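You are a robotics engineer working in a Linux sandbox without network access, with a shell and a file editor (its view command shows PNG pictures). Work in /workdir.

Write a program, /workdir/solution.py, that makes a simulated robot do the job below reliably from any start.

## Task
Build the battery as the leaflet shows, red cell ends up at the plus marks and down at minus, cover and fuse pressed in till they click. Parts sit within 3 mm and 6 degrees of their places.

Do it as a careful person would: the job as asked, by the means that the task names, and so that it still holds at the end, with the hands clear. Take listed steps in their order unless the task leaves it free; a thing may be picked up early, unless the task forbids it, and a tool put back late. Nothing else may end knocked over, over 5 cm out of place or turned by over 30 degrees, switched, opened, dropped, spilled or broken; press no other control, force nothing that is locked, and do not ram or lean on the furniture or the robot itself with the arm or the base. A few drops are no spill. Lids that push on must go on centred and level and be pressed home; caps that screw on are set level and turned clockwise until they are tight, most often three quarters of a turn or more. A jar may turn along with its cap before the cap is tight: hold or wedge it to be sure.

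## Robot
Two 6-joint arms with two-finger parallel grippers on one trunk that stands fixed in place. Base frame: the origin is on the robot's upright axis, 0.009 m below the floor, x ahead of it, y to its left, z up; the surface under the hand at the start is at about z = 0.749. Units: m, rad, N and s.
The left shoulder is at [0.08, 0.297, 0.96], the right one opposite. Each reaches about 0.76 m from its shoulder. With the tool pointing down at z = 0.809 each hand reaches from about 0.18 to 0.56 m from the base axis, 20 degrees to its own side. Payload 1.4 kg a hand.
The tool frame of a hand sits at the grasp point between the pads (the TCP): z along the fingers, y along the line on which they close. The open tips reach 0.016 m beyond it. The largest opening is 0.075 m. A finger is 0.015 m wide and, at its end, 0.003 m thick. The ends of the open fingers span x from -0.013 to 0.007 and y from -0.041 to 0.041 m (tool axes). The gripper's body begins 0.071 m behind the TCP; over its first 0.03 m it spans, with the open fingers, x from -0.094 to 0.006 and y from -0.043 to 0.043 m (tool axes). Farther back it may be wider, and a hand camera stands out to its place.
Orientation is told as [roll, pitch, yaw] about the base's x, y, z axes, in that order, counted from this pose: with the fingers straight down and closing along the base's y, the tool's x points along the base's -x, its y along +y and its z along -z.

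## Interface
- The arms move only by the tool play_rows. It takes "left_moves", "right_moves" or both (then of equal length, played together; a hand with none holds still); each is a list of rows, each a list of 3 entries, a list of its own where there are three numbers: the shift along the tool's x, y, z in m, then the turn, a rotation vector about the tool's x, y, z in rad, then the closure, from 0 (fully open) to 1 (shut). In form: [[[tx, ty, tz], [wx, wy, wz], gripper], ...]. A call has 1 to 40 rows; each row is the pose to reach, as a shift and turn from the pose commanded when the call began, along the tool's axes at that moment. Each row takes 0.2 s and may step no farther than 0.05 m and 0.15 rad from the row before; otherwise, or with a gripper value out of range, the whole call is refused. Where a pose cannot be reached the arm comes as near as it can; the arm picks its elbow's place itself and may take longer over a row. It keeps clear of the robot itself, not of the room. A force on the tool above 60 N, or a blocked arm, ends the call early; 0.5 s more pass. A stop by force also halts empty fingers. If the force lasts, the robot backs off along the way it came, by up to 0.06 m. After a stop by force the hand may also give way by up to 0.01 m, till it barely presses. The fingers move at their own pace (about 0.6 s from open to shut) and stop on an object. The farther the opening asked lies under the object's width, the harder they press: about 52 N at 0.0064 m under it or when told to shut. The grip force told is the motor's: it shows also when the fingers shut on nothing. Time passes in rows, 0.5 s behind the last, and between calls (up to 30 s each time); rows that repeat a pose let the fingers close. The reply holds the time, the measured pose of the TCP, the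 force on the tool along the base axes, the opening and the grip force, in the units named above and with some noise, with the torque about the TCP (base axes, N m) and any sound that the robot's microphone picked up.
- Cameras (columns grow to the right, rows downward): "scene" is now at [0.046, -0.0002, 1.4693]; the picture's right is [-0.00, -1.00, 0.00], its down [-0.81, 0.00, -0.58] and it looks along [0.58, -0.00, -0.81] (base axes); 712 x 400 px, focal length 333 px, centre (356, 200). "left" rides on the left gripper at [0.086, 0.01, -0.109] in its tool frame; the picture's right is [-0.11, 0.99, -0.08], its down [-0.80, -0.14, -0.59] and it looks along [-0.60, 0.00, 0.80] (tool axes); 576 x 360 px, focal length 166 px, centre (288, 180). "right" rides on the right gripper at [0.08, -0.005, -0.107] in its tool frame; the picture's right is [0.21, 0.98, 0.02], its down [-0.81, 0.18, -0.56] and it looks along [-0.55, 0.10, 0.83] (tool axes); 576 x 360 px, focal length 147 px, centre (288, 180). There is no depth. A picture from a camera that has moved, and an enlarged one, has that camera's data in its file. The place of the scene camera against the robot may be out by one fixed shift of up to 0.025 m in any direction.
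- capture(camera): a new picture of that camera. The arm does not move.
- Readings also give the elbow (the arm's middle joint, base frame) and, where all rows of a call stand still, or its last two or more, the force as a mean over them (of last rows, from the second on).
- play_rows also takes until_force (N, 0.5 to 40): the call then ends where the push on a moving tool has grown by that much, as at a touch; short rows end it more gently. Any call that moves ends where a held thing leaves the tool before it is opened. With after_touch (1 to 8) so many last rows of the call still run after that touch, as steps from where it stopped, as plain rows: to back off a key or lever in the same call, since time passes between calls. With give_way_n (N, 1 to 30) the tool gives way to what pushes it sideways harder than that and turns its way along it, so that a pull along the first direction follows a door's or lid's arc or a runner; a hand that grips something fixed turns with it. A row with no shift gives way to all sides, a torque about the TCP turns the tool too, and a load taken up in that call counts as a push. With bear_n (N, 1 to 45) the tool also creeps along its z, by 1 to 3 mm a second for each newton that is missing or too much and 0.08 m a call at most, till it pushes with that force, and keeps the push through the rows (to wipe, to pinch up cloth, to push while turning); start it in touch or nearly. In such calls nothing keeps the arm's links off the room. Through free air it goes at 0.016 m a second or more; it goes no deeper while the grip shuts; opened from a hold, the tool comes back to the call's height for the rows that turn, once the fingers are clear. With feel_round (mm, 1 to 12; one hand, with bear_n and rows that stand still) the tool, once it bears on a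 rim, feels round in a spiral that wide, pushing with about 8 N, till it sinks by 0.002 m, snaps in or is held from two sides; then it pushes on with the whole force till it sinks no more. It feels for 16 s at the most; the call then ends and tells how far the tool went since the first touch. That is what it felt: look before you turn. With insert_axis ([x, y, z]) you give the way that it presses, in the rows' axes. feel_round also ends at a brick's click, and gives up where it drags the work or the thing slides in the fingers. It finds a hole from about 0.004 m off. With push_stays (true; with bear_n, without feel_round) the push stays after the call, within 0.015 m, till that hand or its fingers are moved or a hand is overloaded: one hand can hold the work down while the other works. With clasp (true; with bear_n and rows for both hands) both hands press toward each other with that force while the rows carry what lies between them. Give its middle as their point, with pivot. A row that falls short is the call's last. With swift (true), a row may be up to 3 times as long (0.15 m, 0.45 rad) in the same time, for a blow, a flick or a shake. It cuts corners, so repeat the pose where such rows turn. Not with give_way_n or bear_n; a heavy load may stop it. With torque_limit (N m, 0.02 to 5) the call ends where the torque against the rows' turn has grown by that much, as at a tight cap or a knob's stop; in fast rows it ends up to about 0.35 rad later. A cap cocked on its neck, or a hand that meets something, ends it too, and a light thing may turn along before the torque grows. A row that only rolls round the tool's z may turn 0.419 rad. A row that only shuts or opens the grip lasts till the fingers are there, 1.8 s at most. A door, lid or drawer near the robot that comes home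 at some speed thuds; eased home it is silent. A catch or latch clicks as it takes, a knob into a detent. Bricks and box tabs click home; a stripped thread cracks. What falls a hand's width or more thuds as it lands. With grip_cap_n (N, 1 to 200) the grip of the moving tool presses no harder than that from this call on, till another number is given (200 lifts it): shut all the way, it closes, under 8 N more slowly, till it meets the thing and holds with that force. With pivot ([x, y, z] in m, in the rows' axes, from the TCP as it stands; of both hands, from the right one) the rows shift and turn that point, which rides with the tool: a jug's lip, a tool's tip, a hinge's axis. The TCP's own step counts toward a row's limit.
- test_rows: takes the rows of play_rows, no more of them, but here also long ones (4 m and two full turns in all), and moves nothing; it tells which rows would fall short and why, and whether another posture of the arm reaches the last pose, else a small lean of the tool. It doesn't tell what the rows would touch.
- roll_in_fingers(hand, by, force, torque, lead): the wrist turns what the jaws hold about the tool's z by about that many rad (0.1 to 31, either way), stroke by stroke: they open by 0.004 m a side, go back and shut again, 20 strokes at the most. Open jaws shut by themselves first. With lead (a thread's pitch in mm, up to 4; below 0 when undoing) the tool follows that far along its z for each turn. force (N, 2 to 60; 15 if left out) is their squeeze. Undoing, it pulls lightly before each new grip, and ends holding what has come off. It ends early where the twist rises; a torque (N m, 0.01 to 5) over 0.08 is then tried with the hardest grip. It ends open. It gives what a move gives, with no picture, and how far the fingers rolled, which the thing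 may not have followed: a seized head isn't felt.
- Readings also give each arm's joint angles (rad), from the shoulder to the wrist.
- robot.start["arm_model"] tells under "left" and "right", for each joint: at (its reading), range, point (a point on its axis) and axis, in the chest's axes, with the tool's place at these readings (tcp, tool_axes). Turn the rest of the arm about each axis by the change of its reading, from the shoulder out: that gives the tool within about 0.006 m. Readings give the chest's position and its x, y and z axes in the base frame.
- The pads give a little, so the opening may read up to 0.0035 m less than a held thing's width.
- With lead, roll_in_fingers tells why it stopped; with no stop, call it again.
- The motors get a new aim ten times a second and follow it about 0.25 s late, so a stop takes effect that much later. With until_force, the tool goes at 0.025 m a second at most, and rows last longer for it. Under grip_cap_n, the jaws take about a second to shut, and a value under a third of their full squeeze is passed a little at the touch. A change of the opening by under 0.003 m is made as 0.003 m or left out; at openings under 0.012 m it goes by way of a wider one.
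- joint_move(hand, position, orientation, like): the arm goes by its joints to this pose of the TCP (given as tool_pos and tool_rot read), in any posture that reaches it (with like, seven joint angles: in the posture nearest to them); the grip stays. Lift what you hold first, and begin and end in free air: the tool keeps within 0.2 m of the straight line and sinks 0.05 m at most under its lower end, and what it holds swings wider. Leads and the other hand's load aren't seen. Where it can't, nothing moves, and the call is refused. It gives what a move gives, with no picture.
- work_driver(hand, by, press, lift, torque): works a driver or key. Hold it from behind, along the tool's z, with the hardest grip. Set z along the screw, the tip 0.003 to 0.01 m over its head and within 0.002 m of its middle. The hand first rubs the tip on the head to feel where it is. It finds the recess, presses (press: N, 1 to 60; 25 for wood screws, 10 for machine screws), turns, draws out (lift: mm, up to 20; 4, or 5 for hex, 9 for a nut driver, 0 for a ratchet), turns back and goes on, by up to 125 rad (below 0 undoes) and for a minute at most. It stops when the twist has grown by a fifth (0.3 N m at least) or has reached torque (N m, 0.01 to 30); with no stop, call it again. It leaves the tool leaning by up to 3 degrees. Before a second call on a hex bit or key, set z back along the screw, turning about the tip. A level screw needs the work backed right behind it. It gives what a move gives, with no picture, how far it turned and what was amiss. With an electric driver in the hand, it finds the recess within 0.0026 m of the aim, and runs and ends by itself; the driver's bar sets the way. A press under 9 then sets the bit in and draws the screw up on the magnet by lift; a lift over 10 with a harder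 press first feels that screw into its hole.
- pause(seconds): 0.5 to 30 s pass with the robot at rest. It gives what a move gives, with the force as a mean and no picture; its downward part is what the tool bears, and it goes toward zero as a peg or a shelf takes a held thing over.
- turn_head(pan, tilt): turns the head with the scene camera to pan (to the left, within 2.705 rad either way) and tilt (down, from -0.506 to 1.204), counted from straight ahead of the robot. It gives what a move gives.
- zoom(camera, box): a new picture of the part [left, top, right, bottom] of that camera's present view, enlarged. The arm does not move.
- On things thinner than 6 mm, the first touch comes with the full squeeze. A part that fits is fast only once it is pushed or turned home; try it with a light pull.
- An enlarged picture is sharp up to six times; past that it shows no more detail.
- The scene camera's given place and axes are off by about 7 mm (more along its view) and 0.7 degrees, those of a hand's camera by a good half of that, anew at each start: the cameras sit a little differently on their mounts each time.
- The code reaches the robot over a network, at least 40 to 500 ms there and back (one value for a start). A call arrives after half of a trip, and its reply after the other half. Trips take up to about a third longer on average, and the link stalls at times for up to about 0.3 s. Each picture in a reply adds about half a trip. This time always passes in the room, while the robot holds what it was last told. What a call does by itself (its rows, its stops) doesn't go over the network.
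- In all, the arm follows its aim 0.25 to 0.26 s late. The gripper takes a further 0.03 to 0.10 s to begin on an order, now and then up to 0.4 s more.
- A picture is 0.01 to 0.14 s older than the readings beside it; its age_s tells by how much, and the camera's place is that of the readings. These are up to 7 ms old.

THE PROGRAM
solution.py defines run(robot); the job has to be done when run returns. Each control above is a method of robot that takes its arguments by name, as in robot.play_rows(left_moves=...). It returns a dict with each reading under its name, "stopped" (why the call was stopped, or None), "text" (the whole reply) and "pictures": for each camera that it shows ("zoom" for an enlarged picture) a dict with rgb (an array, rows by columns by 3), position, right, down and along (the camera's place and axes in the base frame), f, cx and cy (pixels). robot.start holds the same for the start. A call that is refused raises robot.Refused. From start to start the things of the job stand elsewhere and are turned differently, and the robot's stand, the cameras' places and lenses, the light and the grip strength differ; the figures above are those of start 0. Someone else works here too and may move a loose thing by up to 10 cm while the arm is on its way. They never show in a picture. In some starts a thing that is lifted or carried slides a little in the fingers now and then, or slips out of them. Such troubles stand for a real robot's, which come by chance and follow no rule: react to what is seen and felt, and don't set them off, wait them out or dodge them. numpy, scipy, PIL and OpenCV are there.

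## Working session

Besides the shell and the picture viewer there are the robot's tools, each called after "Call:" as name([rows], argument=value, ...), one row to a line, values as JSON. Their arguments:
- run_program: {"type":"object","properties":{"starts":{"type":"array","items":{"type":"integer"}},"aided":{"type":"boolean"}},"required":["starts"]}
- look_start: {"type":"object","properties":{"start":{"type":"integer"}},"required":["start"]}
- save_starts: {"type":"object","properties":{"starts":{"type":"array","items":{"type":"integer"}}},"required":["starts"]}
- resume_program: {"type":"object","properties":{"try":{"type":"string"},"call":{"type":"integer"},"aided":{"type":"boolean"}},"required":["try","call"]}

Start 0 reads:
clock: 0.0
left_tool_pos: [0.298, 0.2657, 0.9801]
left_tool_rot: [0.007, -0.018, -0.009]
left_wrist_force: [-0.5, -0.2, -0.1]
left_torque: [0.01, 0.0, -0.02]
left_width: 0.0751
left_gripper_force: 0.0
left_joint angles: [0.127, 0.03, 0.0, 1.792, 1.304, 1.58, 0.119]
left_elbow: [0.088, 0.296, 1.224]
right_tool_pos: [0.2677, -0.0304, 0.9818]
right_tool_rot: [0.025, 0.007, 0.021]
right_wrist_force: [-0.3, 0.6, -0.5]
right_torque: [-0.01, -0.03, 0.0]
right_width: 0.0751
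right_gripper_force: 0.1
right_joint angles: [0.813, 0.368, 0.0, 1.382, 1.379, 1.55, 0.791]
right_elbow: [0.1389, -0.217, 1.2057]
chest position: [0.0002, 0.0001, 0.9601]
chest axes: [[1.0, -0.0004, 0.0], [0.0004, 1.0, 0.0], [0.0, 0.0, 1.0]]
head pan, tilt: [-0.002, 0.949]
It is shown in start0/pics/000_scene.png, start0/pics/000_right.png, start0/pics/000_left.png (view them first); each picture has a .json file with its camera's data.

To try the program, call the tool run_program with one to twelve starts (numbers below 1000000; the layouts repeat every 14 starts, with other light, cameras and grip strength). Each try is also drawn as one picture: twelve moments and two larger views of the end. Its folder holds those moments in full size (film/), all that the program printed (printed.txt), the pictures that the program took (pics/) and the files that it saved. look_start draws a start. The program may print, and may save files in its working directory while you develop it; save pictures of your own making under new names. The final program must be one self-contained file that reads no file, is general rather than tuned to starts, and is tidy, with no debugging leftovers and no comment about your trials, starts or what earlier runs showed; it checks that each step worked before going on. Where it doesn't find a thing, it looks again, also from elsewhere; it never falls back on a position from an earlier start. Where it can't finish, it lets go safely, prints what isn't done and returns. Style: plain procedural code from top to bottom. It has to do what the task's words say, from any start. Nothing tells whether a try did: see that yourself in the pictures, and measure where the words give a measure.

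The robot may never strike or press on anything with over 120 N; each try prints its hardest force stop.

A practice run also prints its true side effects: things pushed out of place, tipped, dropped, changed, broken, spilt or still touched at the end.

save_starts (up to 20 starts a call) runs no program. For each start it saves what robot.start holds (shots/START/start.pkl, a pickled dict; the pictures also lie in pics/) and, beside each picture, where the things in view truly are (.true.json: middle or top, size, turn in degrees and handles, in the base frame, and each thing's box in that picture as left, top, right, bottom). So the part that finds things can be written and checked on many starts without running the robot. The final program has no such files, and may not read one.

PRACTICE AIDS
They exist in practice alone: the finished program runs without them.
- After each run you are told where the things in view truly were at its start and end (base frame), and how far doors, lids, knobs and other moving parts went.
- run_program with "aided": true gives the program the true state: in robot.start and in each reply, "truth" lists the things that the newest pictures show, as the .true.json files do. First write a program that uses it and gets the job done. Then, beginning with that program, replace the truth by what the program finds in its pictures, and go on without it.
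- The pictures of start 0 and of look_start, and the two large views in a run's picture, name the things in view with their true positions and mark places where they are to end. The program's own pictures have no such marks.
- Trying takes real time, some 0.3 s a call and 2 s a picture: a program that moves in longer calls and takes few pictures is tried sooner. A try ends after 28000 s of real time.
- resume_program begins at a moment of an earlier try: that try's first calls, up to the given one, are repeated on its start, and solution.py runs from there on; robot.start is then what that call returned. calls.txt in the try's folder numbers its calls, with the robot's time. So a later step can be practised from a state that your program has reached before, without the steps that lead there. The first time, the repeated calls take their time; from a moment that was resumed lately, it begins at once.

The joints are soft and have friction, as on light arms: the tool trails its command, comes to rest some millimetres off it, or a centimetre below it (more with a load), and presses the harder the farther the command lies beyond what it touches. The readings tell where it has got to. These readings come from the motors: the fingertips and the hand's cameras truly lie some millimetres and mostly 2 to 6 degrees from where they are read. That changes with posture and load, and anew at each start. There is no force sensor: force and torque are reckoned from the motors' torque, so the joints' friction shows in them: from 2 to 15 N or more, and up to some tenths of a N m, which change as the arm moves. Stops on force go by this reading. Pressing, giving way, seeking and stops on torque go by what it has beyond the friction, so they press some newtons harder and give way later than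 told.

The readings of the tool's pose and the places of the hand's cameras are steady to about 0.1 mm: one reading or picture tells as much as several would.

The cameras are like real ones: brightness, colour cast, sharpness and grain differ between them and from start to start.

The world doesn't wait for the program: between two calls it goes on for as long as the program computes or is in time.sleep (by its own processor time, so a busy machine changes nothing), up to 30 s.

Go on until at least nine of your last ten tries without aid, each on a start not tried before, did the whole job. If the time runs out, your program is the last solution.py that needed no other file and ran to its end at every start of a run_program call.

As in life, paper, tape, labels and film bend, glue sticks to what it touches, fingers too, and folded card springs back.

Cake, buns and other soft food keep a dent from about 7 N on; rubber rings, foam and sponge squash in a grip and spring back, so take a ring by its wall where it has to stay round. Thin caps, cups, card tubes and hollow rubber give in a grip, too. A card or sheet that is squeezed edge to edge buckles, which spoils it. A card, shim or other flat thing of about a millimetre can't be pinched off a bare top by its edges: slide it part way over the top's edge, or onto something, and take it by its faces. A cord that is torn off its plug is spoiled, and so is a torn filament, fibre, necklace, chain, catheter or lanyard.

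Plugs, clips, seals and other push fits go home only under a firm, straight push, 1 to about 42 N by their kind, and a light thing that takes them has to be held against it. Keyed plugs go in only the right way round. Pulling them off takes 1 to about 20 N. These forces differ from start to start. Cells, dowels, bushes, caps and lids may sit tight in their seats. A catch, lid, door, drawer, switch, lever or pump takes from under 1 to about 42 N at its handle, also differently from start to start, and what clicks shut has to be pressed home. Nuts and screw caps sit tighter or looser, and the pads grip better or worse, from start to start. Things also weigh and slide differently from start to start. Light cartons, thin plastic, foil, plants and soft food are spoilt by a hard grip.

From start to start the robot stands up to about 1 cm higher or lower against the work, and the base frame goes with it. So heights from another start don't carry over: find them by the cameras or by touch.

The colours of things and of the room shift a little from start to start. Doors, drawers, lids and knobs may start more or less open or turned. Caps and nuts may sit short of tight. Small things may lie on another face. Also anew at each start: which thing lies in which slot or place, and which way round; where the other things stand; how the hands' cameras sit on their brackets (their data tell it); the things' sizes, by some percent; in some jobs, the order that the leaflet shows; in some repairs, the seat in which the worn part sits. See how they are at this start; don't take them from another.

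```bash
cd /workdir; ls -laR . | head -50; cat start0/pics/*.json; nproc; free -g; python3 -c "import cv2, scipy, numpy; print(cv2.__version__, scipy.__version__, numpy.__version__)"
```

```text
.:
total 16
drwxr-xr-x  4 agent agent 4096 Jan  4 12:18 .
drwxr-xr-x 22 root  root  4096 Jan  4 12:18 ..
drwxr-xr-x  2 agent agent 4096 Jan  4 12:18 pics
drwxr-xr-x  3 agent agent 4096 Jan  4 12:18 start0

./pics:
total 8
drwxr-xr-x 2 agent agent 4096 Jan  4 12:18 .
drwxr-xr-x 4 agent agent 4096 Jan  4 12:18 ..

./start0:
total 12
drwxr-xr-x 3 agent agent 4096 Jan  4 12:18 .
drwxr-xr-x 4 agent agent 4096 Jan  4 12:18 ..
drwxr-xr-x 2 agent agent 4096 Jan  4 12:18 pics

./start0/pics:
total 1032
drwxr-xr-x 2 agent agent   4096 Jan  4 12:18 .
drwxr-xr-x 3 agent agent   4096 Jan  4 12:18 ..
-rw-r--r-- 1 agent agent    197 Jan  1  1970 000_left.json
-rw-r--r-- 1 agent agent 305610 Jan  1  1970 000_left.png
-rw-r--r-- 1 agent agent    198 Jan  1  1970 000_right.json
-rw-r--r-- 1 agent agent 261839 Jan  1  1970 000_right.png
-rw-r--r-- 1 agent agent    195 Jan  1  1970 000_scene.json
-rw-r--r-- 1 agent agent 466587 Jan  1  1970 000_scene.png
{"position": [0.2088, 0.276, 1.0874], "right": [0.1157, 0.9892, 0.0893], "down": [0.7835, -0.1461, 0.6041], "along": [0.6106, 0.0001, -0.7919], "f": 166.3, "cx": 288.0, "cy": 180.0, "age_s": 0.083}{"position": [0.1882, -0.0401, 1.0902], "right": [-0.2268, 0.974, 0.0062], "down": [0.8112, 0.1854, 0.5546], "along": [0.5389, 0.1308, -0.8321], "f": 147.2, "cx": 288.0, "cy": 180.0, "age_s": 0.084}{"position": [0.046, -0.0002, 1.4693], "right": [-0.0017, -1.0, 0.0], "down": [-0.8135, 0.0014, -0.5816], "along": [0.5816, -0.001, -0.8135], "f": 332.6, "cx": 356.0, "cy": 200.0, "age_s": 0.085}2
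               total        used        free      shared  buff/cache   available
Mem:               3           0           3           0           0           3
Swap:              0           0           0
4.12.0 1.16.1 2.3.5
```

View /workdir/start0/pics/000_scene.png

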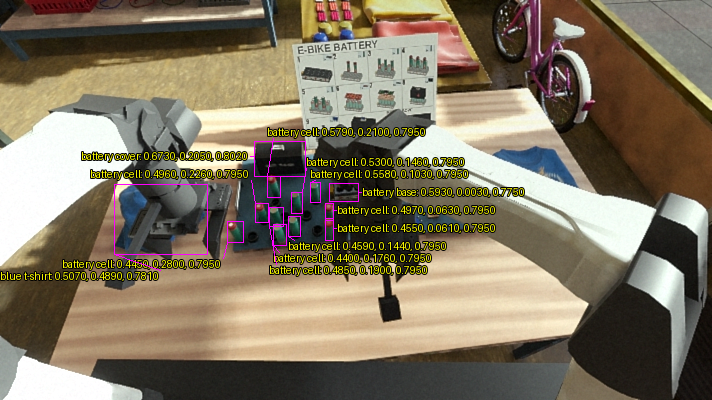

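View /workdir/start0/pics/000_right.png

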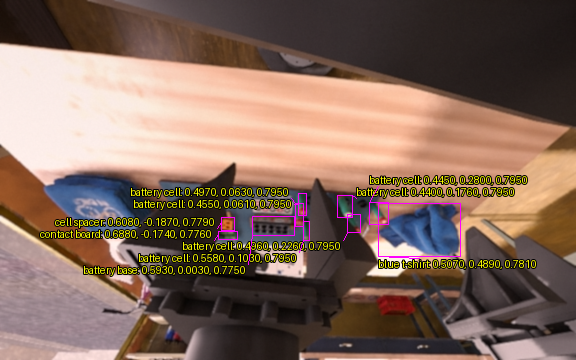

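View /workdir/start0/pics/000_left.png

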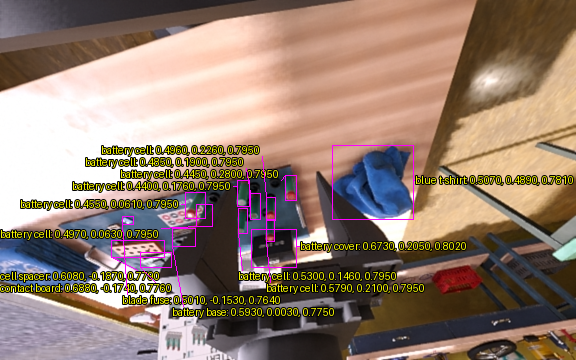

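Call:
save_starts(starts=[0,1,2,3,4,5,6,7,8,9,10,11,12,13])

```text
shots/0: start.pkl, pics/000_scene.true.json, pics/000_right.true.json, pics/000_left.true.json
shots/1: start.pkl, pics/000_scene.true.json, pics/000_right.true.json, pics/000_left.true.json
shots/2: start.pkl, pics/000_scene.true.json, pics/000_right.true.json, pics/000_left.true.json
shots/3: start.pkl, pics/000_scene.true.json, pics/000_right.true.json, pics/000_left.true.json
shots/4: start.pkl, pics/000_scene.true.json, pics/000_right.true.json, pics/000_left.true.json
shots/5: start.pkl, pics/000_scene.true.json, pics/000_right.true.json, pics/000_left.true.json
shots/6: start.pkl, pics/000_scene.true.json, pics/000_right.true.json, pics/000_left.true.json
shots/7: start.pkl, pics/000_scene.true.json, pics/000_right.true.json, pics/000_left.true.json
shots/8: start.pkl, pics/000_scene.true.json, pics/000_right.true.json, pics/000_left.true.json
shots/9: start.pkl, pics/000_scene.true.json, pics/000_right.true.json, pics/000_left.true.json
shots/10: start.pkl, pics/000_scene.true.json, pics/000_right.true.json, pics/000_left.true.json
shots/11: start.pkl, pics/000_scene.true.json, pics/000_right.true.json, pics/000_left.true.json
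shots/12: start.pkl, pics/000_scene.true.json, pics/000_right.true.json, pics/000_left.true.json
shots/13: start.pkl, pics/000_scene.true.json, pics/000_right.true.json, pics/000_left.true.json
```

```bash
cd /workdir; ls shots/0 shots/0/pics; cat shots/0/pics/000_scene.true.json; echo; cat shots/0/pics/000_left.true.json; python3 -c "
import pickle
d=pickle.load(open('shots/0/start.pkl','rb'))
for k,v in d.items():
    if k=='pictures':
        for c,p in v.items(): print(c,{a:(b if a!='rgb' else b.shape) for a,b in p.items()})
    else: print(k,':',v)
"
```

```text
shots/0:
pics
start.pkl

shots/0/pics:
000_left.json
000_left.png
000_left.true.json
000_right.json
000_right.png
000_right.true.json
000_scene.json
000_scene.png
000_scene.true.json
{"time_s": 0.0, "things": [{"name": "battery cell", "centre": [0.455, 0.061, 0.795], "size": [0.019, 0.019, 0.067], "yaw": -118.0, "tilt": 0, "foot_top_z": [0.762, 0.829], "box": [325, 218, 333, 240]}, {"name": "battery cell", "centre": [0.459, 0.144, 0.795], "size": [0.019, 0.019, 0.067], "yaw": 114.0, "tilt": 180, "foot_top_z": [0.762, 0.829], "box": [288, 216, 300, 236]}, {"name": "battery cell", "centre": [0.44, 0.176, 0.795], "size": [0.019, 0.019, 0.067], "yaw": 150.0, "tilt": 180, "foot_top_z": [0.762, 0.829], "box": [273, 224, 286, 245]}, {"name": "battery cell", "centre": [0.445, 0.28, 0.795], "size": [0.019, 0.019, 0.067], "yaw": -72.0, "tilt": 0, "foot_top_z": [0.762, 0.829], "box": [227, 221, 243, 242]}, {"name": "battery cell", "centre": [0.497, 0.063, 0.795], "size": [0.019, 0.019, 0.067], "yaw": 76.0, "tilt": 0, "foot_top_z": [0.762, 0.829], "box": [325, 203, 333, 220]}, {"name": "battery cell", "centre": [0.485, 0.19, 0.795], "size": [0.019, 0.019, 0.067], "yaw": 96.0, "tilt": 180, "foot_top_z": [0.762, 0.829],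 "box": [269, 207, 283, 226]}, {"name": "battery cell", "centre": [0.496, 0.226, 0.795], "size": [0.019, 0.019, 0.067], "yaw": -162.0, "tilt": 0, "foot_top_z": [0.762, 0.829], "box": [255, 203, 268, 222]}, {"name": "battery cell", "centre": [0.558, 0.103, 0.795], "size": [0.019, 0.019, 0.067], "yaw": 46.0, "tilt": 180, "foot_top_z": [0.762, 0.829], "box": [310, 182, 320, 202]}, {"name": "battery cell", "centre": [0.53, 0.146, 0.795], "size": [0.019, 0.019, 0.067], "yaw": -35.0, "tilt": 180, "foot_top_z": [0.762, 0.829], "box": [291, 192, 302, 213]}, {"name": "battery cell", "centre": [0.579, 0.21, 0.795], "size": [0.019, 0.019, 0.067], "yaw": -20.0, "tilt": 0, "foot_top_z": [0.762, 0.829], "box": [267, 176, 280, 197]}, {"name": "cell spacer", "centre": [0.608, -0.187, 0.779], "size": [0.117, 0.049, 0.018], "yaw": 86.0, "tilt": 0, "foot_top_z": [0.77, 0.788]}, {"name": "contact board", "centre": [0.688, -0.174, 0.776], "size": [0.112, 0.044, 0.011], "yaw": 103.0, "tilt": 0, "foot_top_z": [0.77, 0.781]}, {"name": "battery cover", "centre": [0.673, 0.205, 0.802], "size": [0.124, 0.055, 0.08], "yaw": 95.0, "tilt": 0, "foot_top_z": [0.762, 0.842], "box": [254, 141, 305, 176]}, {"name": "blade fuse", "centre": [0.501, -0.153, 0.764], "size": [0.02, 0.005, 0.02], "yaw": -149.0, "tilt": 90, "foot_top_z": [0.762, 0.767]}, {"name": "blue t-shirt", "centre": [0.507, 0.489, 0.781], "corners": [[0.425, 0.575, 0.756], [0.401, 0.526, 0.753], [0.571, 0.377, 0.76], [0.611, 0.456, 0.751]], "top_z": 0.858, "own_corners": [[0.431, 0.472, 0.751], [0.501, 0.491, 0.751], [0.57, 0.395, 0.75], [0.444, 0.557, 0.75]], "lies_open": 0.2, "neck": [0.594, 0.475, 0.754], "box": [114, 184, 207, 254]}, {"name": "battery base", "centre": [0.593, 0.003, 0.775], "size": [0.134, 0.055, 0.027], "yaw": -83.0,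 "tilt": 0, "foot_top_z": [0.762, 0.789], "box": [329, 183, 358, 201]}]}
{"time_s": 0.0, "things": [{"name": "battery cell", "centre": [0.455, 0.061, 0.795], "size": [0.019, 0.019, 0.067], "yaw": -118.0, "tilt": 0, "foot_top_z": [0.762, 0.829], "box": [185, 192, 205, 218]}, {"name": "battery cell", "centre": [0.459, 0.144, 0.795], "size": [0.019, 0.019, 0.067], "yaw": 114.0, "tilt": 180, "foot_top_z": [0.762, 0.829]}, {"name": "battery cell", "centre": [0.44, 0.176, 0.795], "size": [0.019, 0.019, 0.067], "yaw": 150.0, "tilt": 180, "foot_top_z": [0.762, 0.829], "box": [237, 180, 249, 206]}, {"name": "battery cell", "centre": [0.445, 0.28, 0.795], "size": [0.019, 0.019, 0.067], "yaw": -72.0, "tilt": 0, "foot_top_z": [0.762, 0.829], "box": [285, 175, 296, 200]}, {"name": "battery cell", "centre": [0.497, 0.063, 0.795], "size": [0.019, 0.019, 0.067], "yaw": 76.0, "tilt": 0, "foot_top_z": [0.762, 0.829], "box": [196, 204, 212, 226]}, {"name": "battery cell", "centre": [0.485, 0.19, 0.795], "size": [0.019, 0.019, 0.067], "yaw": 96.0, "tilt": 180, "foot_top_z": [0.762, 0.829], "box": [250, 193, 260, 219]}, {"name": "battery cell", "centre": [0.496, 0.226, 0.795], "size": [0.019, 0.019, 0.067], "yaw": -162.0, "tilt": 0, "foot_top_z": [0.762, 0.829], "box": [266, 197, 275, 220]}, {"name": "battery cell", "centre": [0.558, 0.103, 0.795], "size": [0.019, 0.019, 0.067], "yaw": 46.0, "tilt": 180, "foot_top_z": [0.762, 0.829]}, {"name": "battery cell", "centre": [0.53, 0.146, 0.795], "size": [0.019, 0.019, 0.067], "yaw": -35.0, "tilt": 180, "foot_top_z": [0.762, 0.829], "box": [238, 208, 247, 233]}, {"name": "battery cell", "centre": [0.579, 0.21, 0.795], "size": [0.019, 0.019, 0.067], "yaw": -20.0, "tilt": 0, "foot_top_z": [0.762, 0.829], "box": [266, 219, 274, 241]}, {"name": "cell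 spacer", "centre": [0.608, -0.187, 0.779], "size": [0.117, 0.049, 0.018], "yaw": 86.0, "tilt": 0, "foot_top_z": [0.77, 0.788], "box": [111, 240, 164, 257]}, {"name": "contact board", "centre": [0.688, -0.174, 0.776], "size": [0.112, 0.044, 0.011], "yaw": 103.0, "tilt": 0, "foot_top_z": [0.77, 0.781], "box": [140, 252, 171, 267]}, {"name": "battery cover", "centre": [0.673, 0.205, 0.802], "size": [0.124, 0.055, 0.08], "yaw": 95.0, "tilt": 0, "foot_top_z": [0.762, 0.842], "box": [251, 229, 296, 267]}, {"name": "blade fuse", "centre": [0.501, -0.153, 0.764], "size": [0.02, 0.005, 0.02], "yaw": -149.0, "tilt": 90, "foot_top_z": [0.762, 0.767], "box": [122, 216, 133, 224]}, {"name": "blue t-shirt", "centre": [0.507, 0.489, 0.781], "corners": [[0.425, 0.575, 0.756], [0.401, 0.526, 0.753], [0.571, 0.377, 0.76], [0.611, 0.456, 0.751]], "top_z": 0.858, "own_corners": [[0.431, 0.472, 0.751], [0.501, 0.491, 0.751], [0.57, 0.395, 0.75], [0.444, 0.557, 0.75]], "lies_open": 0.2, "neck": [0.594, 0.475, 0.754], "box": [332, 145, 413, 219]}, {"name": "battery base", "centre": [0.593, 0.003, 0.775], "size": [0.134, 0.055, 0.027], "yaw": -83.0, "tilt": 0, "foot_top_z": [0.762, 0.789], "box": [172, 228, 195, 246]}]}stopped : None
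text : clock: 0.0
left_tool_pos: [0.298, 0.2657, 0.9801]
left_tool_rot: [0.007, -0.018, -0.009]
left_wrist_force: [-0.5, -0.2, -0.1]
left_torque: [0.01, 0.0, -0.02]
left_width: 0.0751
left_gripper_force: 0.0
left_joint angles: [0.127, 0.03, 0.0, 1.792, 1.304, 1.58, 0.119]
left_elbow: [0.088, 0.296, 1.224]
right_tool_pos: [0.2677, -0.0304, 0.9818]
right_tool_rot: [0.025, 0.007, 0.021]
right_wrist_force: [-0.3, 0.6, -0.5]
right_torque: [-0.01, -0.03, 0.0]
right_width: 0.0751
right_gripper_force: 0.1
right_joint angles: [0.813, 0.368, 0.0, 1.382, 1.379, 1.55, 0.791]
right_elbow: [0.1389, -0.217, 1.2057]
chest position: [0.0002, 0.0001, 0.9601]
chest axes: [[1.0, -0.0004, 0.0], [0.0004, 1.0, 0.0], [0.0, 0.0, 1.0]]
head pan, tilt: [-0.002, 0.949]
clock : 0.0
left_tool_pos : [0.298, 0.2657, 0.9801]
left_tool_rot : [0.007, -0.018, -0.009]
left_wrist_force : [-0.5, -0.2, -0.1]
left_torque : [0.01, 0.0, -0.02]
left_width : 0.0751
left_gripper_force : 0.0
left_joint angles : [0.127, 0.03, 0.0, 1.792, 1.304, 1.58, 0.119]
left_elbow : [0.088, 0.296, 1.224]
right_tool_pos : [0.2677, -0.0304, 0.9818]
right_tool_rot : [0.025, 0.007, 0.021]
right_wrist_force : [-0.3, 0.6, -0.5]
right_torque : [-0.01, -0.03, 0.0]
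right_width : 0.0751
right_gripper_force : 0.1
right_joint angles : [0.813, 0.368, 0.0, 1.382, 1.379, 1.55, 0.791]
right_elbow : [0.1389, -0.217, 1.2057]
chest position : [0.0002, 0.0001, 0.9601]
chest axes : [[1.0, -0.0004, 0.0], [0.0004, 1.0, 0.0], [0.0, 0.0, 1.0]]
head pan, tilt : [-0.002, 0.949]
scene {'position': array([ 4.6000e-02, -2.0000e-04,  1.4693e+00]), 'right': array([-0.0017, -1.    ,  0.    ]), 'down': array([-0.8135,  0.0014, -0.5816]), 'along': array([ 0.5816, -0.001 , -0.8135]), 'f': 332.6, 'cx': 356.0, 'cy': 200.0, 'age_s': 0.085, 'rgb': (400, 712, 3)}
right {'position': array([ 0.1882, -0.0401,  1.0902]), 'right': array([-0.2268,  0.974 ,  0.0062]), 'down': array([0.8112, 0.1854, 0.5546]), 'along': array([ 0.5389,  0.1308, -0.8321]), 'f': 147.2, 'cx': 288.0, 'cy': 180.0, 'age_s': 0.084, 'rgb': (360, 576, 3)}
left {'position': array([0.2088, 0.276 , 1.0874]), 'right': array([0.1157, 0.9892, 0.0893]), 'down': array([ 0.7835, -0.1461,  0.6041]), 'along': array([ 6.106e-01,  1.000e-04, -7.919e-01]), 'f': 166.3, 'cx': 288.0, 'cy': 180.0, 'age_s': 0.083, 'rgb': (360, 576, 3)}
arm_model : {'left': {'at': [0.12776, 0.02915, 0.00017, 1.79263, 1.30289, 1.5804, 0.11903], 'range': [[-2.58309, 3.01942], [-1.53589, 2.05949], [0.0, 0.0], [0.03491, 3.05433], [-1.53589, 1.53589], [0.03491, 3.10669], [-2.05949, 2.05949]], 'point': [[0.06, 0.3, -0.0409], [0.0798, 0.2974, 0.0], [0.0798, 0.2974, 0.0], [0.0875, 0.2964, 0.2639], [0.3376, 0.2643, 0.2612], [0.378, 0.2591, 0.1878], [0.3395, 0.2644, 0.1519]], 'axis': [[0.0, 0.0, -1.0], [0.1275, 0.9918, 0.0], [0.0, 0.0, 0.0], [0.1275, 0.9918, 0.0], [0.1275, 0.9918, 0.0], [0.9917, -0.1274, 0.0169], [-0.018, -0.0074, 0.9998]], 'slides': [False, False, False, False, False, False, False], 'tcp': [0.2979, 0.2658, 0.0201], 'tool_axes':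 [[-0.9998, 0.0088, -0.0179], [0.0087, 0.9999, 0.0075], [0.018, 0.0074, -0.9998]]}, 'right': {'at': [0.8128, 0.36774, 0.0, 1.38195, 1.37951, 1.54968, 0.79081], 'range': [[-2.58309, 3.01942], [-1.53589, 2.05949], [0.0, 0.0], [0.03491, 3.05433], [-1.53589, 1.53589], [0.03491, 3.10669], [-2.05949, 2.05949]], 'point': [[0.06, -0.3, -0.0409], [0.0737, -0.2855, 0.0], [0.0737, -0.2855, 0.0], [0.139, -0.2165, 0.2463], [0.3121, -0.0337, 0.2618], [0.3399, -0.0044, 0.1883], [0.3125, -0.0322, 0.1525]], 'axis': [[0.0, 0.0, 1.0], [-0.7262, 0.6875, 0.0], [0.0, 0.0, 0.0], [-0.7262, 0.6875, 0.0], [-0.7262, 0.6875, 0.0], [-0.6875, -0.7261, -0.0124], [-0.0068, 0.0235, -0.9997]], 'slides': [False, False, False, False, False, False, False], 'tcp': [0.2676, -0.0301, 0.0218], 'tool_axes': [[-0.9997, -0.0222, 0.0063], [-0.022, 0.9995, 0.0236], [-0.0068, 0.0235, -0.9997]]}}
```

```bash
cd /workdir; cat > summ.py <<'E'
import json,glob,pickle,sys
for s in map(int,sys.argv[1:]):
    T={}
    for c in ['scene','left','right']:
        for t in json.load(open(f'shots/{s}/pics/000_{c}.true.json'))['things']:
            T[(t['name'],tuple(t['centre']))]=t
    d=pickle.load(open(f'shots/{s}/start.pkl','rb'))
    print('==',s,d['left_tool_pos'],d['right_tool_pos'],d['head pan, tilt'])
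    for k,t in sorted(T.items()):
        print('  ',t['name'],t['centre'],t.get('size'),t.get('yaw'),t.get('tilt'),t.get('foot_top_z'))
E
python3 summ.py 0 1 2 3 4 5 6 7 8 9 10 11 12 13
python3 -c "
from PIL import Image
W=Image.new('RGB',(712*3,400*5))
for s in range(14):
    W.paste(Image.open(f'shots/{s}/pics/000_scene.png'),(712*(s%3),400*(s//3)))
W.save('all.png')"
```

```text
== 0 [0.298, 0.2657, 0.9801] [0.2677, -0.0304, 0.9818] [-0.002, 0.949]
   battery base [0.593, 0.003, 0.775] [0.134, 0.055, 0.027] -83.0 0 [0.762, 0.789]
   battery cell [0.44, 0.176, 0.795] [0.019, 0.019, 0.067] 150.0 180 [0.762, 0.829]
   battery cell [0.445, 0.28, 0.795] [0.019, 0.019, 0.067] -72.0 0 [0.762, 0.829]
   battery cell [0.455, 0.061, 0.795] [0.019, 0.019, 0.067] -118.0 0 [0.762, 0.829]
   battery cell [0.459, 0.144, 0.795] [0.019, 0.019, 0.067] 114.0 180 [0.762, 0.829]
   battery cell [0.485, 0.19, 0.795] [0.019, 0.019, 0.067] 96.0 180 [0.762, 0.829]
   battery cell [0.496, 0.226, 0.795] [0.019, 0.019, 0.067] -162.0 0 [0.762, 0.829]
   battery cell [0.497, 0.063, 0.795] [0.019, 0.019, 0.067] 76.0 0 [0.762, 0.829]
   battery cell [0.53, 0.146, 0.795] [0.019, 0.019, 0.067] -35.0 180 [0.762, 0.829]
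   battery cell [0.558, 0.103, 0.795] [0.019, 0.019, 0.067] 46.0 180 [0.762, 0.829]
   battery cell [0.579, 0.21, 0.795] [0.019, 0.019, 0.067] -20.0 0 [0.762, 0.829]
   battery cover [0.673, 0.205, 0.802] [0.124, 0.055, 0.08] 95.0 0 [0.762, 0.842]
   blade fuse [0.501, -0.153, 0.764] [0.02, 0.005, 0.02] -149.0 90 [0.762, 0.767]
   blue t-shirt [0.507, 0.489, 0.781] None None None None
   cell spacer [0.608, -0.187, 0.779] [0.117, 0.049, 0.018] 86.0 0 [0.77, 0.788]
   contact board [0.688, -0.174, 0.776] [0.112, 0.044, 0.011] 103.0 0 [0.77, 0.781]
== 1 [0.3499, 0.1912, 0.9692] [0.2685, -0.0634, 0.9907] [-0.428, 0.892]
   battery base [0.568, -0.049, 0.762] [0.123, 0.051, 0.025] -85.0 0 [0.75, 0.775]
   battery cell [0.431, 0.15, 0.781] [0.017, 0.017, 0.062] 85.0 180 [0.75, 0.812]
   battery cell [0.441, 0.204, 0.781] [0.017, 0.017, 0.062] 71.0 0 [0.75, 0.812]
   battery cell [0.449, 0.084, 0.781] [0.017, 0.017, 0.062] 88.0 180 [0.75, 0.812]
   battery cell [0.453, 0.036, 0.781] [0.017, 0.017, 0.062] -130.0 0 [0.75, 0.812]
   battery cell [0.484, -0.001, 0.781] [0.017, 0.017, 0.062] -34.0 0 [0.75, 0.812]
   battery cell [0.485, 0.159, 0.781] [0.017, 0.017, 0.062] 67.0 0 [0.75, 0.812]
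   battery cell [0.492, 0.089, 0.781] [0.017, 0.017, 0.062] -61.0 180 [0.75, 0.812]
   battery cell [0.53, 0.022, 0.781] [0.017, 0.017, 0.062] -160.0 180 [0.75, 0.812]
   battery cell [0.53, 0.139, 0.781] [0.017, 0.017, 0.062] 161.0 0 [0.75, 0.812]
   battery cell [0.534, 0.092, 0.781] [0.017, 0.017, 0.062] 65.0 180 [0.75, 0.812]
   battery cover [0.626, 0.078, 0.775] [0.114, 0.051, 0.074] 94.0 90 [0.75, 0.801]
   blade fuse [0.459, -0.202, 0.752] [0.018, 0.005, 0.018] -109.0 90 [0.75, 0.755]
   blue t-shirt [0.495, 0.44, 0.77] None None None None
   cell spacer [0.565, -0.222, 0.766] [0.108, 0.045, 0.017] -85.0 0 [0.758, 0.774]
   contact board [0.658, -0.23, 0.761] [0.103, 0.04, 0.01] -59.0 6 [0.75, 0.771]
== 2 [0.3113, 0.2493, 0.9638] [0.2643, -0.0672, 0.9645] [0.168, 0.92]
   battery base [0.573, -0.028, 0.759] [0.134, 0.055, 0.027] -91.0 0 [0.745, 0.772]
   battery cell [0.444, 0.148, 0.779] [0.019, 0.019, 0.068] 123.0 180 [0.745, 0.813]
   battery cell [0.451, 0.203, 0.779] [0.019, 0.019, 0.068] 13.0 180 [0.745, 0.813]
   battery cell [0.461, -0.01, 0.779] [0.019, 0.019, 0.068] -165.0 0 [0.745, 0.813]
   battery cell [0.478, 0.27, 0.779] [0.019, 0.019, 0.068] 51.0 0 [0.745, 0.813]
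   battery cell [0.482, 0.076, 0.779] [0.019, 0.019, 0.068] 97.0 0 [0.745, 0.813]
   battery cell [0.505, 0.155, 0.779] [0.019, 0.019, 0.068] -74.0 180 [0.745, 0.813]
   battery cell [0.506, 0.207, 0.779] [0.019, 0.019, 0.068] -77.0 0 [0.745, 0.813]
   battery cell [0.524, 0.087, 0.779] [0.019, 0.019, 0.068] 53.0 180 [0.745, 0.813]
   battery cell [0.538, 0.146, 0.779] [0.019, 0.019, 0.068] -25.0 180 [0.745, 0.813]
   battery cell [0.552, 0.18, 0.779] [0.019, 0.019, 0.068] -162.0 0 [0.745, 0.813]
   battery cover [0.682, 0.142, 0.785] [0.124, 0.055, 0.08] 82.0 0 [0.745, 0.826]
   blade fuse [0.44, -0.246, 0.748] [0.02, 0.005, 0.02] -80.0 90 [0.745, 0.751]
   blue t-shirt [0.551, 0.465, 0.764] None None None None
   cell spacer [0.55, -0.216, 0.763] [0.118, 0.049, 0.018] 89.0 0 [0.754, 0.772]
   contact board [0.644, -0.217, 0.759] [0.113, 0.044, 0.011] -91.0 0 [0.754, 0.765]
== 3 [0.3233, 0.2292, 0.9965] [0.2774, -0.4369, 0.9726] [-0.312, 0.901]
   battery cell [0.412, -0.042, 0.789] [0.018, 0.018, 0.065] -155.0 0 [0.756, 0.821]
   battery cell [0.434, 0.135, 0.789] [0.018, 0.018, 0.065] -11.0 180 [0.756, 0.821]
   battery cell [0.447, 0.039, 0.789] [0.018, 0.018, 0.065] -135.0 180 [0.756, 0.821]
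   battery cell [0.453, 0.191, 0.789] [0.018, 0.018, 0.065] 46.0 0 [0.756, 0.821]
   battery cell [0.48, 0.119, 0.789] [0.018, 0.018, 0.065] -147.0 0 [0.756, 0.821]
   battery cell [0.49, 0.086, 0.789] [0.018, 0.018, 0.065] -67.0 180 [0.756, 0.821]
   battery cell [0.496, -0.06, 0.789] [0.018, 0.018, 0.065] -174.0 0 [0.756, 0.821]
   battery cell [0.512, -0.01, 0.789] [0.018, 0.018, 0.065] -80.0 180 [0.756, 0.821]
   battery cell [0.533, 0.057, 0.789] [0.018, 0.018, 0.065] -178.0 180 [0.756, 0.821]
   battery cell [0.537, 0.107, 0.789] [0.018, 0.018, 0.065] -140.0 0 [0.756, 0.821]
   battery cover [0.59, 0.082, 0.783] [0.118, 0.053, 0.077] 81.0 90 [0.756, 0.809]
   blade fuse [0.388, -0.263, 0.759] [0.019, 0.005, 0.019] 101.0 90 [0.756, 0.762]
   cell spacer [0.588, -0.264, 0.77] [0.112, 0.047, 0.017] 31.0 6 [0.756, 0.784]
   contact board [0.479, -0.284, 0.77] [0.107, 0.042, 0.011] 103.0 0 [0.764, 0.775]
   folded blue t-shirt [0.462, -0.561, 0.796] [0.189, 0.229, 0.021] -95.0 0 [0.786, 0.807]
   folded blue t-shirt [0.464, -0.56, 0.775] [0.189, 0.229, 0.021] -94.0 0 [0.763, 0.788]
== 4 [0.3107, 0.2408, 0.9697] [0.2659, -0.0454, 0.9701] [0.028, 0.962]
   battery base [0.564, 0.0, 0.763] [0.133, 0.055, 0.027] -87.0 0 [0.75, 0.777]
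   battery cell [0.426, 0.224, 0.783] [0.019, 0.019, 0.067] -42.0 180 [0.75, 0.817]
   battery cell [0.441, 0.034, 0.783] [0.019, 0.019, 0.067] -91.0 0 [0.75, 0.817]
   battery cell [0.442, 0.149, 0.783] [0.019, 0.019, 0.067] 138.0 180 [0.75, 0.817]
   battery cell [0.456, 0.266, 0.783] [0.019, 0.019, 0.067] 61.0 0 [0.75, 0.817]
   battery cell [0.466, 0.214, 0.783] [0.019, 0.019, 0.067] -11.0 0 [0.75, 0.817]
   battery cell [0.487, 0.177, 0.783] [0.019, 0.019, 0.067] 145.0 180 [0.75, 0.817]
   battery cell [0.488, 0.039, 0.783] [0.019, 0.019, 0.067] 176.0 0 [0.75, 0.817]
   battery cell [0.532, 0.205, 0.783] [0.019, 0.019, 0.067] 164.0 0 [0.75, 0.817]
   battery cell [0.535, 0.154, 0.783] [0.019, 0.019, 0.067] -78.0 180 [0.75, 0.817]
   battery cell [0.537, 0.102, 0.783] [0.019, 0.019, 0.067] 132.0 180 [0.75, 0.817]
   battery cover [0.648, 0.176, 0.777] [0.123, 0.055, 0.08] 11.0 90 [0.75, 0.805]
   blade fuse [0.415, -0.183, 0.747] [0.02, 0.005, 0.02] -88.0 180 [0.737, 0.757]
   blue t-shirt [0.515, 0.491, 0.769] None None None None
   cell spacer [0.538, -0.198, 0.767] [0.117, 0.049, 0.018] 84.0 0 [0.758, 0.776]
   contact board [0.623, -0.186, 0.764] [0.111, 0.043, 0.011] 102.0 0 [0.758, 0.769]
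== 5 [0.2924, 0.1649, 0.9971] [0.3211, -0.0987, 0.9653] [-0.171, 1.014]
   battery base [0.566, -0.064, 0.76] [0.133, 0.055, 0.027] -86.0 0 [0.746, 0.773]
   battery cell [0.413, 0.173, 0.78] [0.019, 0.019, 0.067] -73.0 0 [0.746, 0.813]
   battery cell [0.429, 0.009, 0.78] [0.019, 0.019, 0.067] 83.0 0 [0.746, 0.813]
   battery cell [0.436, 0.133, 0.78] [0.019, 0.019, 0.067] -143.0 180 [0.746, 0.813]
   battery cell [0.44, 0.082, 0.78] [0.019, 0.019, 0.067] -64.0 180 [0.746, 0.813]
   battery cell [0.48, 0.162, 0.78] [0.019, 0.019, 0.067] 14.0 0 [0.746, 0.813]
   battery cell [0.484, 0.111, 0.78] [0.019, 0.019, 0.067] -34.0 180 [0.746, 0.813]
   battery cell [0.488, 0.059, 0.78] [0.019, 0.019, 0.067] 146.0 0 [0.746, 0.813]
   battery cell [0.527, 0.117, 0.78] [0.019, 0.019, 0.067] 50.0 180 [0.746, 0.813]
   battery cell [0.536, 0.037, 0.78] [0.019, 0.019, 0.067] -11.0 180 [0.746, 0.813]
   battery cell [0.588, 0.095, 0.78] [0.019, 0.019, 0.067] -177.0 0 [0.746, 0.813]
   battery cover [0.646, 0.14, 0.786] [0.123, 0.055, 0.08] -72.0 0 [0.746, 0.826]
   battery kit board [0.566, -0.069, 0.758] [0.619, 0.289, 0.049] -86.0 0 [0.734, 0.783]
   blade fuse [0.45, -0.309, 0.749] [0.02, 0.005, 0.02] -17.0 90 [0.746, 0.752]
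   cell spacer [0.559, -0.251, 0.764] [0.117, 0.049, 0.018] -86.0 0 [0.755, 0.773]
   contact board [0.663, -0.247, 0.76] [0.111, 0.043, 0.011] 127.0 0 [0.755, 0.766]
== 6 [0.3233, 0.2268, 0.9702] [0.2952, -0.3995, 0.9712] [0.056, 0.965]
   battery cell [0.391, 0.159, 0.785] [0.019, 0.019, 0.067] 98.0 180 [0.752, 0.819]
   battery cell [0.394, 0.247, 0.785] [0.019, 0.019, 0.067] 154.0 0 [0.752, 0.819]
   battery cell [0.398, 0.033, 0.785] [0.019, 0.019, 0.067] -56.0 0 [0.752, 0.819]
   battery cell [0.412, 0.123, 0.785] [0.019, 0.019, 0.067] -4.0 180 [0.752, 0.819]
   battery cell [0.45, 0.047, 0.785] [0.019, 0.019, 0.067] 83.0 0 [0.752, 0.819]
   battery cell [0.456, 0.202, 0.785] [0.019, 0.019, 0.067] 122.0 0 [0.752, 0.819]
   battery cell [0.458, 0.15, 0.785] [0.019, 0.019, 0.067] -13.0 180 [0.752, 0.819]
   battery cell [0.505, 0.126, 0.785] [0.019, 0.019, 0.067] 51.0 180 [0.752, 0.819]
   battery cell [0.506, 0.074, 0.785] [0.019, 0.019, 0.067] -57.0 180 [0.752, 0.819]
   battery cell [0.535, 0.158, 0.785] [0.019, 0.019, 0.067] 97.0 0 [0.752, 0.819]
   battery cover [0.593, 0.184, 0.779] [0.123, 0.055, 0.08] -62.0 90 [0.752, 0.807]
   blade fuse [0.412, -0.276, 0.755] [0.02, 0.005, 0.02] 77.0 90 [0.752, 0.757]
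   cell spacer [0.608, -0.229, 0.769] [0.117, 0.049, 0.018] -95.0 0 [0.76, 0.778]
   contact board [0.505, -0.227, 0.763] [0.111, 0.043, 0.011] 134.0 6 [0.752, 0.774]
   folded blue t-shirt [0.51, -0.502, 0.791] [0.189, 0.229, 0.021] -88.0 0 [0.781, 0.802]
   folded blue t-shirt [0.512, -0.501, 0.77] [0.189, 0.229, 0.021] -87.0 0 [0.758, 0.783]
== 7 [0.3261, 0.2263, 1.0152] [0.2811, -0.4264, 0.9705] [-0.103, 1.009]
   battery cell [0.391, 0.237, 0.776] [0.019, 0.019, 0.067] -126.0 0 [0.742, 0.809]
   battery cell [0.394, 0.086, 0.788] [0.019, 0.019, 0.067] -22.0 180 [0.755, 0.822]
   battery cell [0.416, 0.003, 0.788] [0.019, 0.019, 0.067] 130.0 0 [0.755, 0.822]
   battery cell [0.429, 0.034, 0.788] [0.019, 0.019, 0.067] -40.0 180 [0.755, 0.822]
   battery cell [0.436, 0.077, 0.788] [0.019, 0.019, 0.067] -127.0 180 [0.755, 0.822]
   battery cell [0.461, 0.032, 0.788] [0.019, 0.019, 0.067] -7.0 0 [0.755, 0.822]
   battery cell [0.468, 0.113, 0.788] [0.019, 0.019, 0.067] 148.0 0 [0.755, 0.822]
   battery cell [0.487, 0.002, 0.788] [0.019, 0.019, 0.067] -38.0 180 [0.755, 0.822]
   battery cell [0.503, 0.112, 0.788] [0.019, 0.019, 0.067] -141.0 0 [0.755, 0.822]
   battery cell [0.506, 0.06, 0.788] [0.019, 0.019, 0.067] -137.0 180 [0.755, 0.822]
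   battery cover [0.586, 0.107, 0.782] [0.123, 0.055, 0.08] -68.0 90 [0.755, 0.809]
   blade fuse [0.444, -0.224, 0.757] [0.02, 0.005, 0.02] 100.0 90 [0.755, 0.76]
   blue t-shirt [0.482, 0.397, 0.774] None None None None
   cell spacer [0.5, -0.279, 0.768] [0.117, 0.049, 0.018] -179.0 4 [0.755, 0.782]
   contact board [0.61, -0.294, 0.766] [0.111, 0.043, 0.011] 102.0 6 [0.755, 0.778]
   folded blue t-shirt [0.528, -0.567, 0.794] [0.189, 0.229, 0.021] -87.0 0 [0.784, 0.805]
== 8 [0.3361, 0.2513, 0.9658] [0.2953, -0.4036, 0.9621] [0.187, 0.857]
   battery cell [0.38, -0.011, 0.781] [0.019, 0.019, 0.067] -148.0 0 [0.747, 0.814]
   battery cell [0.403, 0.114, 0.781] [0.019, 0.019, 0.067] 99.0 180 [0.747, 0.814]
   battery cell [0.404, 0.191, 0.781] [0.019, 0.019, 0.067] 1.0 180 [0.747, 0.814]
   battery cell [0.41, 0.253, 0.781] [0.019, 0.019, 0.067] -31.0 0 [0.747, 0.814]
   battery cell [0.446, 0.163, 0.781] [0.019, 0.019, 0.067] 95.0 180 [0.747, 0.814]
   battery cell [0.45, 0.217, 0.781] [0.019, 0.019, 0.067] -68.0 0 [0.747, 0.814]
   battery cell [0.465, -0.003, 0.781] [0.019, 0.019, 0.067] 34.0 0 [0.747, 0.814]
   battery cell [0.486, 0.184, 0.781] [0.019, 0.019, 0.067] 111.0 0 [0.747, 0.814]
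   battery cell [0.495, 0.061, 0.781] [0.019, 0.019, 0.067] -156.0 180 [0.747, 0.814]
   battery cell [0.496, 0.113, 0.781] [0.019, 0.019, 0.067] 176.0 180 [0.747, 0.814]
   battery cover [0.599, 0.187, 0.775] [0.123, 0.055, 0.08] 177.0 90 [0.747, 0.802]
   blade fuse [0.383, -0.293, 0.75] [0.02, 0.005, 0.02] -67.0 90 [0.747, 0.753]
   cell spacer [0.508, -0.229, 0.765] [0.117, 0.049, 0.018] 90.0 0 [0.756, 0.774]
   contact board [0.597, -0.232, 0.761] [0.111, 0.043, 0.011] 85.0 0 [0.756, 0.766]
   folded blue t-shirt [0.475, -0.514, 0.787] [0.189, 0.229, 0.021] -91.0 0 [0.776, 0.797]
   folded blue t-shirt [0.476, -0.514, 0.766] [0.189, 0.229, 0.021] -89.0 0 [0.753, 0.778]
== 9 [0.279, 0.1799, 1.0202] [0.2799, -0.4321, 0.974] [-0.068, 0.972]
   battery cell [0.428, -0.014, 0.791] [0.019, 0.019, 0.067] 145.0 0 [0.757, 0.824]
   battery cell [0.429, 0.058, 0.791] [0.019, 0.019, 0.067] -161.0 180 [0.757, 0.824]
   battery cell [0.432, 0.189, 0.791] [0.019, 0.019, 0.067] 80.0 0 [0.757, 0.824]
   battery cell [0.445, 0.157, 0.791] [0.019, 0.019, 0.067] -125.0 180 [0.757, 0.824]
   battery cell [0.468, 0.096, 0.791] [0.019, 0.019, 0.067] -22.0 180 [0.757, 0.824]
   battery cell [0.485, 0.048, 0.791] [0.019, 0.019, 0.067] 112.0 0 [0.757, 0.824]
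   battery cell [0.486, 0.171, 0.791] [0.019, 0.019, 0.067] -93.0 0 [0.757, 0.824]
   battery cell [0.505, 0.01, 0.791] [0.019, 0.019, 0.067] 50.0 180 [0.757, 0.824]
   battery cell [0.534, 0.068, 0.791] [0.019, 0.019, 0.067] 111.0 180 [0.757, 0.824]
   battery cell [0.547, 0.097, 0.791] [0.019, 0.019, 0.067] -2.0 0 [0.757, 0.824]
   battery cover [0.643, 0.032, 0.785] [0.123, 0.055, 0.08] 101.0 90 [0.757, 0.812]
   blade fuse [0.398, -0.336, 0.76] [0.02, 0.005, 0.02] 143.0 90 [0.757, 0.763]
   cell spacer [0.497, -0.271, 0.775] [0.117, 0.049, 0.018] 83.0 0 [0.766, 0.784]
   contact board [0.599, -0.293, 0.771] [0.111, 0.043, 0.011] 129.0 0 [0.766, 0.776]
   folded blue t-shirt [0.449, -0.554, 0.797] [0.189, 0.229, 0.021] -96.0 0 [0.786, 0.807]
   folded blue t-shirt [0.45, -0.553, 0.776] [0.189, 0.229, 0.021] -95.0 0 [0.763, 0.788]
== 10 [0.3298, 0.2249, 1.0267] [0.2673, -0.069, 0.9764] [-0.183, 1.009]
   battery base [0.52, -0.094, 0.771] [0.133, 0.055, 0.027] -89.0 0 [0.757, 0.784]
   battery cell [0.383, 0.028, 0.791] [0.019, 0.019, 0.067] 6.0 0 [0.757, 0.824]
   battery cell [0.393, 0.136, 0.791] [0.019, 0.019, 0.067] -128.0 180 [0.757, 0.824]
   battery cell [0.401, 0.058, 0.791] [0.019, 0.019, 0.067] -117.0 180 [0.757, 0.824]
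   battery cell [0.414, 0.25, 0.778] [0.019, 0.019, 0.067] -144.0 0 [0.745, 0.812]
   battery cell [0.446, 0.137, 0.791] [0.019, 0.019, 0.067] 66.0 0 [0.757, 0.824]
   battery cell [0.447, 0.085, 0.791] [0.019, 0.019, 0.067] -168.0 180 [0.757, 0.824]
   battery cell [0.46, 0.001, 0.791] [0.019, 0.019, 0.067] -16.0 0 [0.757, 0.824]
   battery cell [0.494, 0.06, 0.791] [0.019, 0.019, 0.067] 118.0 180 [0.757, 0.824]
   battery cell [0.495, 0.009, 0.791] [0.019, 0.019, 0.067] -114.0 180 [0.757, 0.824]
   battery cell [0.538, 0.131, 0.791] [0.019, 0.019, 0.067] -10.0 0 [0.757, 0.824]
   battery cover [0.606, 0.084, 0.797] [0.123, 0.055, 0.08] 106.0 0 [0.757, 0.837]
   battery kit board [0.52, -0.099, 0.769] [0.619, 0.289, 0.049] -89.0 0 [0.745, 0.794]
   blade fuse [0.422, -0.229, 0.76] [0.02, 0.005, 0.02] 70.0 90 [0.757, 0.763]
   cell spacer [0.486, -0.303, 0.773] [0.117, 0.049, 0.018] 76.0 6 [0.757, 0.788]
   contact board [0.596, -0.278, 0.771] [0.111, 0.043, 0.011] -89.0 0 [0.766, 0.776]
== 11 [0.2975, 0.148, 0.9774] [0.3084, -0.1215, 0.977] [-0.265, 1.016]
   battery base [0.555, -0.106, 0.771] [0.133, 0.055, 0.027] -89.0 0 [0.758, 0.785]
   battery cell [0.436, 0.15, 0.791] [0.019, 0.019, 0.067] -166.0 0 [0.758, 0.825]
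   battery cell [0.437, 0.047, 0.791] [0.019, 0.019, 0.067] -130.0 180 [0.758, 0.825]
   battery cell [0.437, 0.099, 0.791] [0.019, 0.019, 0.067] -163.0 180 [0.758, 0.825]
   battery cell [0.438, -0.004, 0.791] [0.019, 0.019, 0.067] -62.0 0 [0.758, 0.825]
   battery cell [0.467, -0.114, 0.791] [0.019, 0.019, 0.067] -79.0 0 [0.758, 0.825]
   battery cell [0.483, 0.074, 0.791] [0.019, 0.019, 0.067] 164.0 180 [0.758, 0.825]
   battery cell [0.483, 0.125, 0.791] [0.019, 0.019, 0.067] 6.0 0 [0.758, 0.825]
   battery cell [0.53, 0.049, 0.791] [0.019, 0.019, 0.067] -143.0 180 [0.758, 0.825]
   battery cell [0.531, -0.003, 0.791] [0.019, 0.019, 0.067] -60.0 180 [0.758, 0.825]
   battery cell [0.552, 0.093, 0.791] [0.019, 0.019, 0.067] 118.0 0 [0.758, 0.825]
   battery cover [0.622, 0.088, 0.785] [0.123, 0.055, 0.08] -87.0 90 [0.758, 0.812]
   battery kit board [0.555, -0.111, 0.77] [0.619, 0.289, 0.049] -89.0 0 [0.745, 0.794]
   blade fuse [0.427, -0.195, 0.76] [0.02, 0.005, 0.02] -59.0 90 [0.758, 0.763]
   cell spacer [0.513, -0.294, 0.775] [0.117, 0.049, 0.018] -85.0 0 [0.766, 0.784]
   contact board [0.606, -0.295, 0.771] [0.111, 0.043, 0.011] 103.0 0 [0.766, 0.777]
== 12 [0.3085, 0.1289, 0.9733] [0.3009, -0.1387, 0.9727] [-0.283, 0.993]
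   battery base [0.546, -0.157, 0.767] [0.132, 0.054, 0.027] -95.0 0 [0.754, 0.78]
   battery cell [0.434, -0.013, 0.787] [0.019, 0.019, 0.066] 128.0 180 [0.754, 0.82]
   battery cell [0.436, -0.081, 0.787] [0.019, 0.019, 0.066] -120.0 0 [0.754, 0.82]
   battery cell [0.446, 0.15, 0.787] [0.019, 0.019, 0.066] -172.0 0 [0.754, 0.82]
   battery cell [0.451, 0.056, 0.787] [0.019, 0.019, 0.066] -139.0 180 [0.754, 0.82]
   battery cell [0.473, -0.064, 0.787] [0.019, 0.019, 0.066] 148.0 0 [0.754, 0.82]
   battery cell [0.487, 0.053, 0.787] [0.019, 0.019, 0.066] 127.0 180 [0.754, 0.82]
   battery cell [0.493, 0.101, 0.787] [0.019, 0.019, 0.066] 83.0 0 [0.754, 0.82]
   battery cell [0.516, -0.068, 0.787] [0.019, 0.019, 0.066] -119.0 180 [0.754, 0.82]
   battery cell [0.538, -0.003, 0.787] [0.019, 0.019, 0.066] -161.0 180 [0.754, 0.82]
   battery cell [0.573, 0.047, 0.787] [0.019, 0.019, 0.066] -104.0 0 [0.754, 0.82]
   battery cover [0.631, 0.001, 0.793] [0.121, 0.054, 0.079] 82.0 0 [0.754, 0.832]
   battery kit board [0.546, -0.162, 0.766] [0.612, 0.285, 0.048] -95.0 0 [0.741, 0.79]
   blade fuse [0.401, -0.251, 0.756] [0.019, 0.005, 0.019] -150.0 90 [0.754, 0.759]
   cell spacer [0.588, -0.355, 0.771] [0.115, 0.048, 0.018] -111.0 0 [0.762, 0.78]
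   contact board [0.5, -0.336, 0.767] [0.11, 0.043, 0.011] -100.0 0 [0.762, 0.773]
== 13 [0.2821, 0.1861, 1.0286] [0.265, -0.071, 0.977] [0.119, 1.005]
   battery base [0.551, -0.042, 0.772] [0.13, 0.053, 0.026] -92.0 0 [0.758, 0.785]
   battery cell [0.369, 0.042, 0.755] [0.018, 0.018, 0.065] -95.0 90 [0.745, 0.766]
   battery cell [0.43, 0.094, 0.791] [0.018, 0.018, 0.065] 126.0 180 [0.758, 0.824]
   battery cell [0.444, 0.037, 0.791] [0.018, 0.018, 0.065] 35.0 0 [0.758, 0.824]
   battery cell [0.446, 0.163, 0.791] [0.018, 0.018, 0.065] -47.0 180 [0.758, 0.824]
   battery cell [0.482, 0.246, 0.791] [0.018, 0.018, 0.065] 4.0 0 [0.758, 0.824]
   battery cell [0.49, 0.137, 0.791] [0.018, 0.018, 0.065] 61.0 180 [0.758, 0.824]
   battery cell [0.492, 0.187, 0.791] [0.018, 0.018, 0.065] 105.0 0 [0.758, 0.824]
   battery cell [0.52, 0.036, 0.791] [0.018, 0.018, 0.065] -6.0 180 [0.758, 0.824]
   battery cell [0.534, 0.11, 0.791] [0.018, 0.018, 0.065] -148.0 180 [0.758, 0.824]
   battery cell [0.536, 0.16, 0.791] [0.018, 0.018, 0.065] 3.0 0 [0.758, 0.824]
   battery cover [0.626, 0.14, 0.785] [0.12, 0.053, 0.078] 4.0 90 [0.758, 0.812]
   battery kit board [0.551, -0.047, 0.77] [0.603, 0.281, 0.048] -92.0 0 [0.746, 0.794]
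   blade fuse [0.437, -0.257, 0.761] [0.019, 0.005, 0.019] -73.0 90 [0.758, 0.764]
   cell spacer [0.523, -0.197, 0.774] [0.114, 0.047, 0.018] 70.0 6 [0.758, 0.789]
   contact board [0.615, -0.225, 0.772] [0.109, 0.042, 0.011] 88.0 0 [0.766, 0.777]
```

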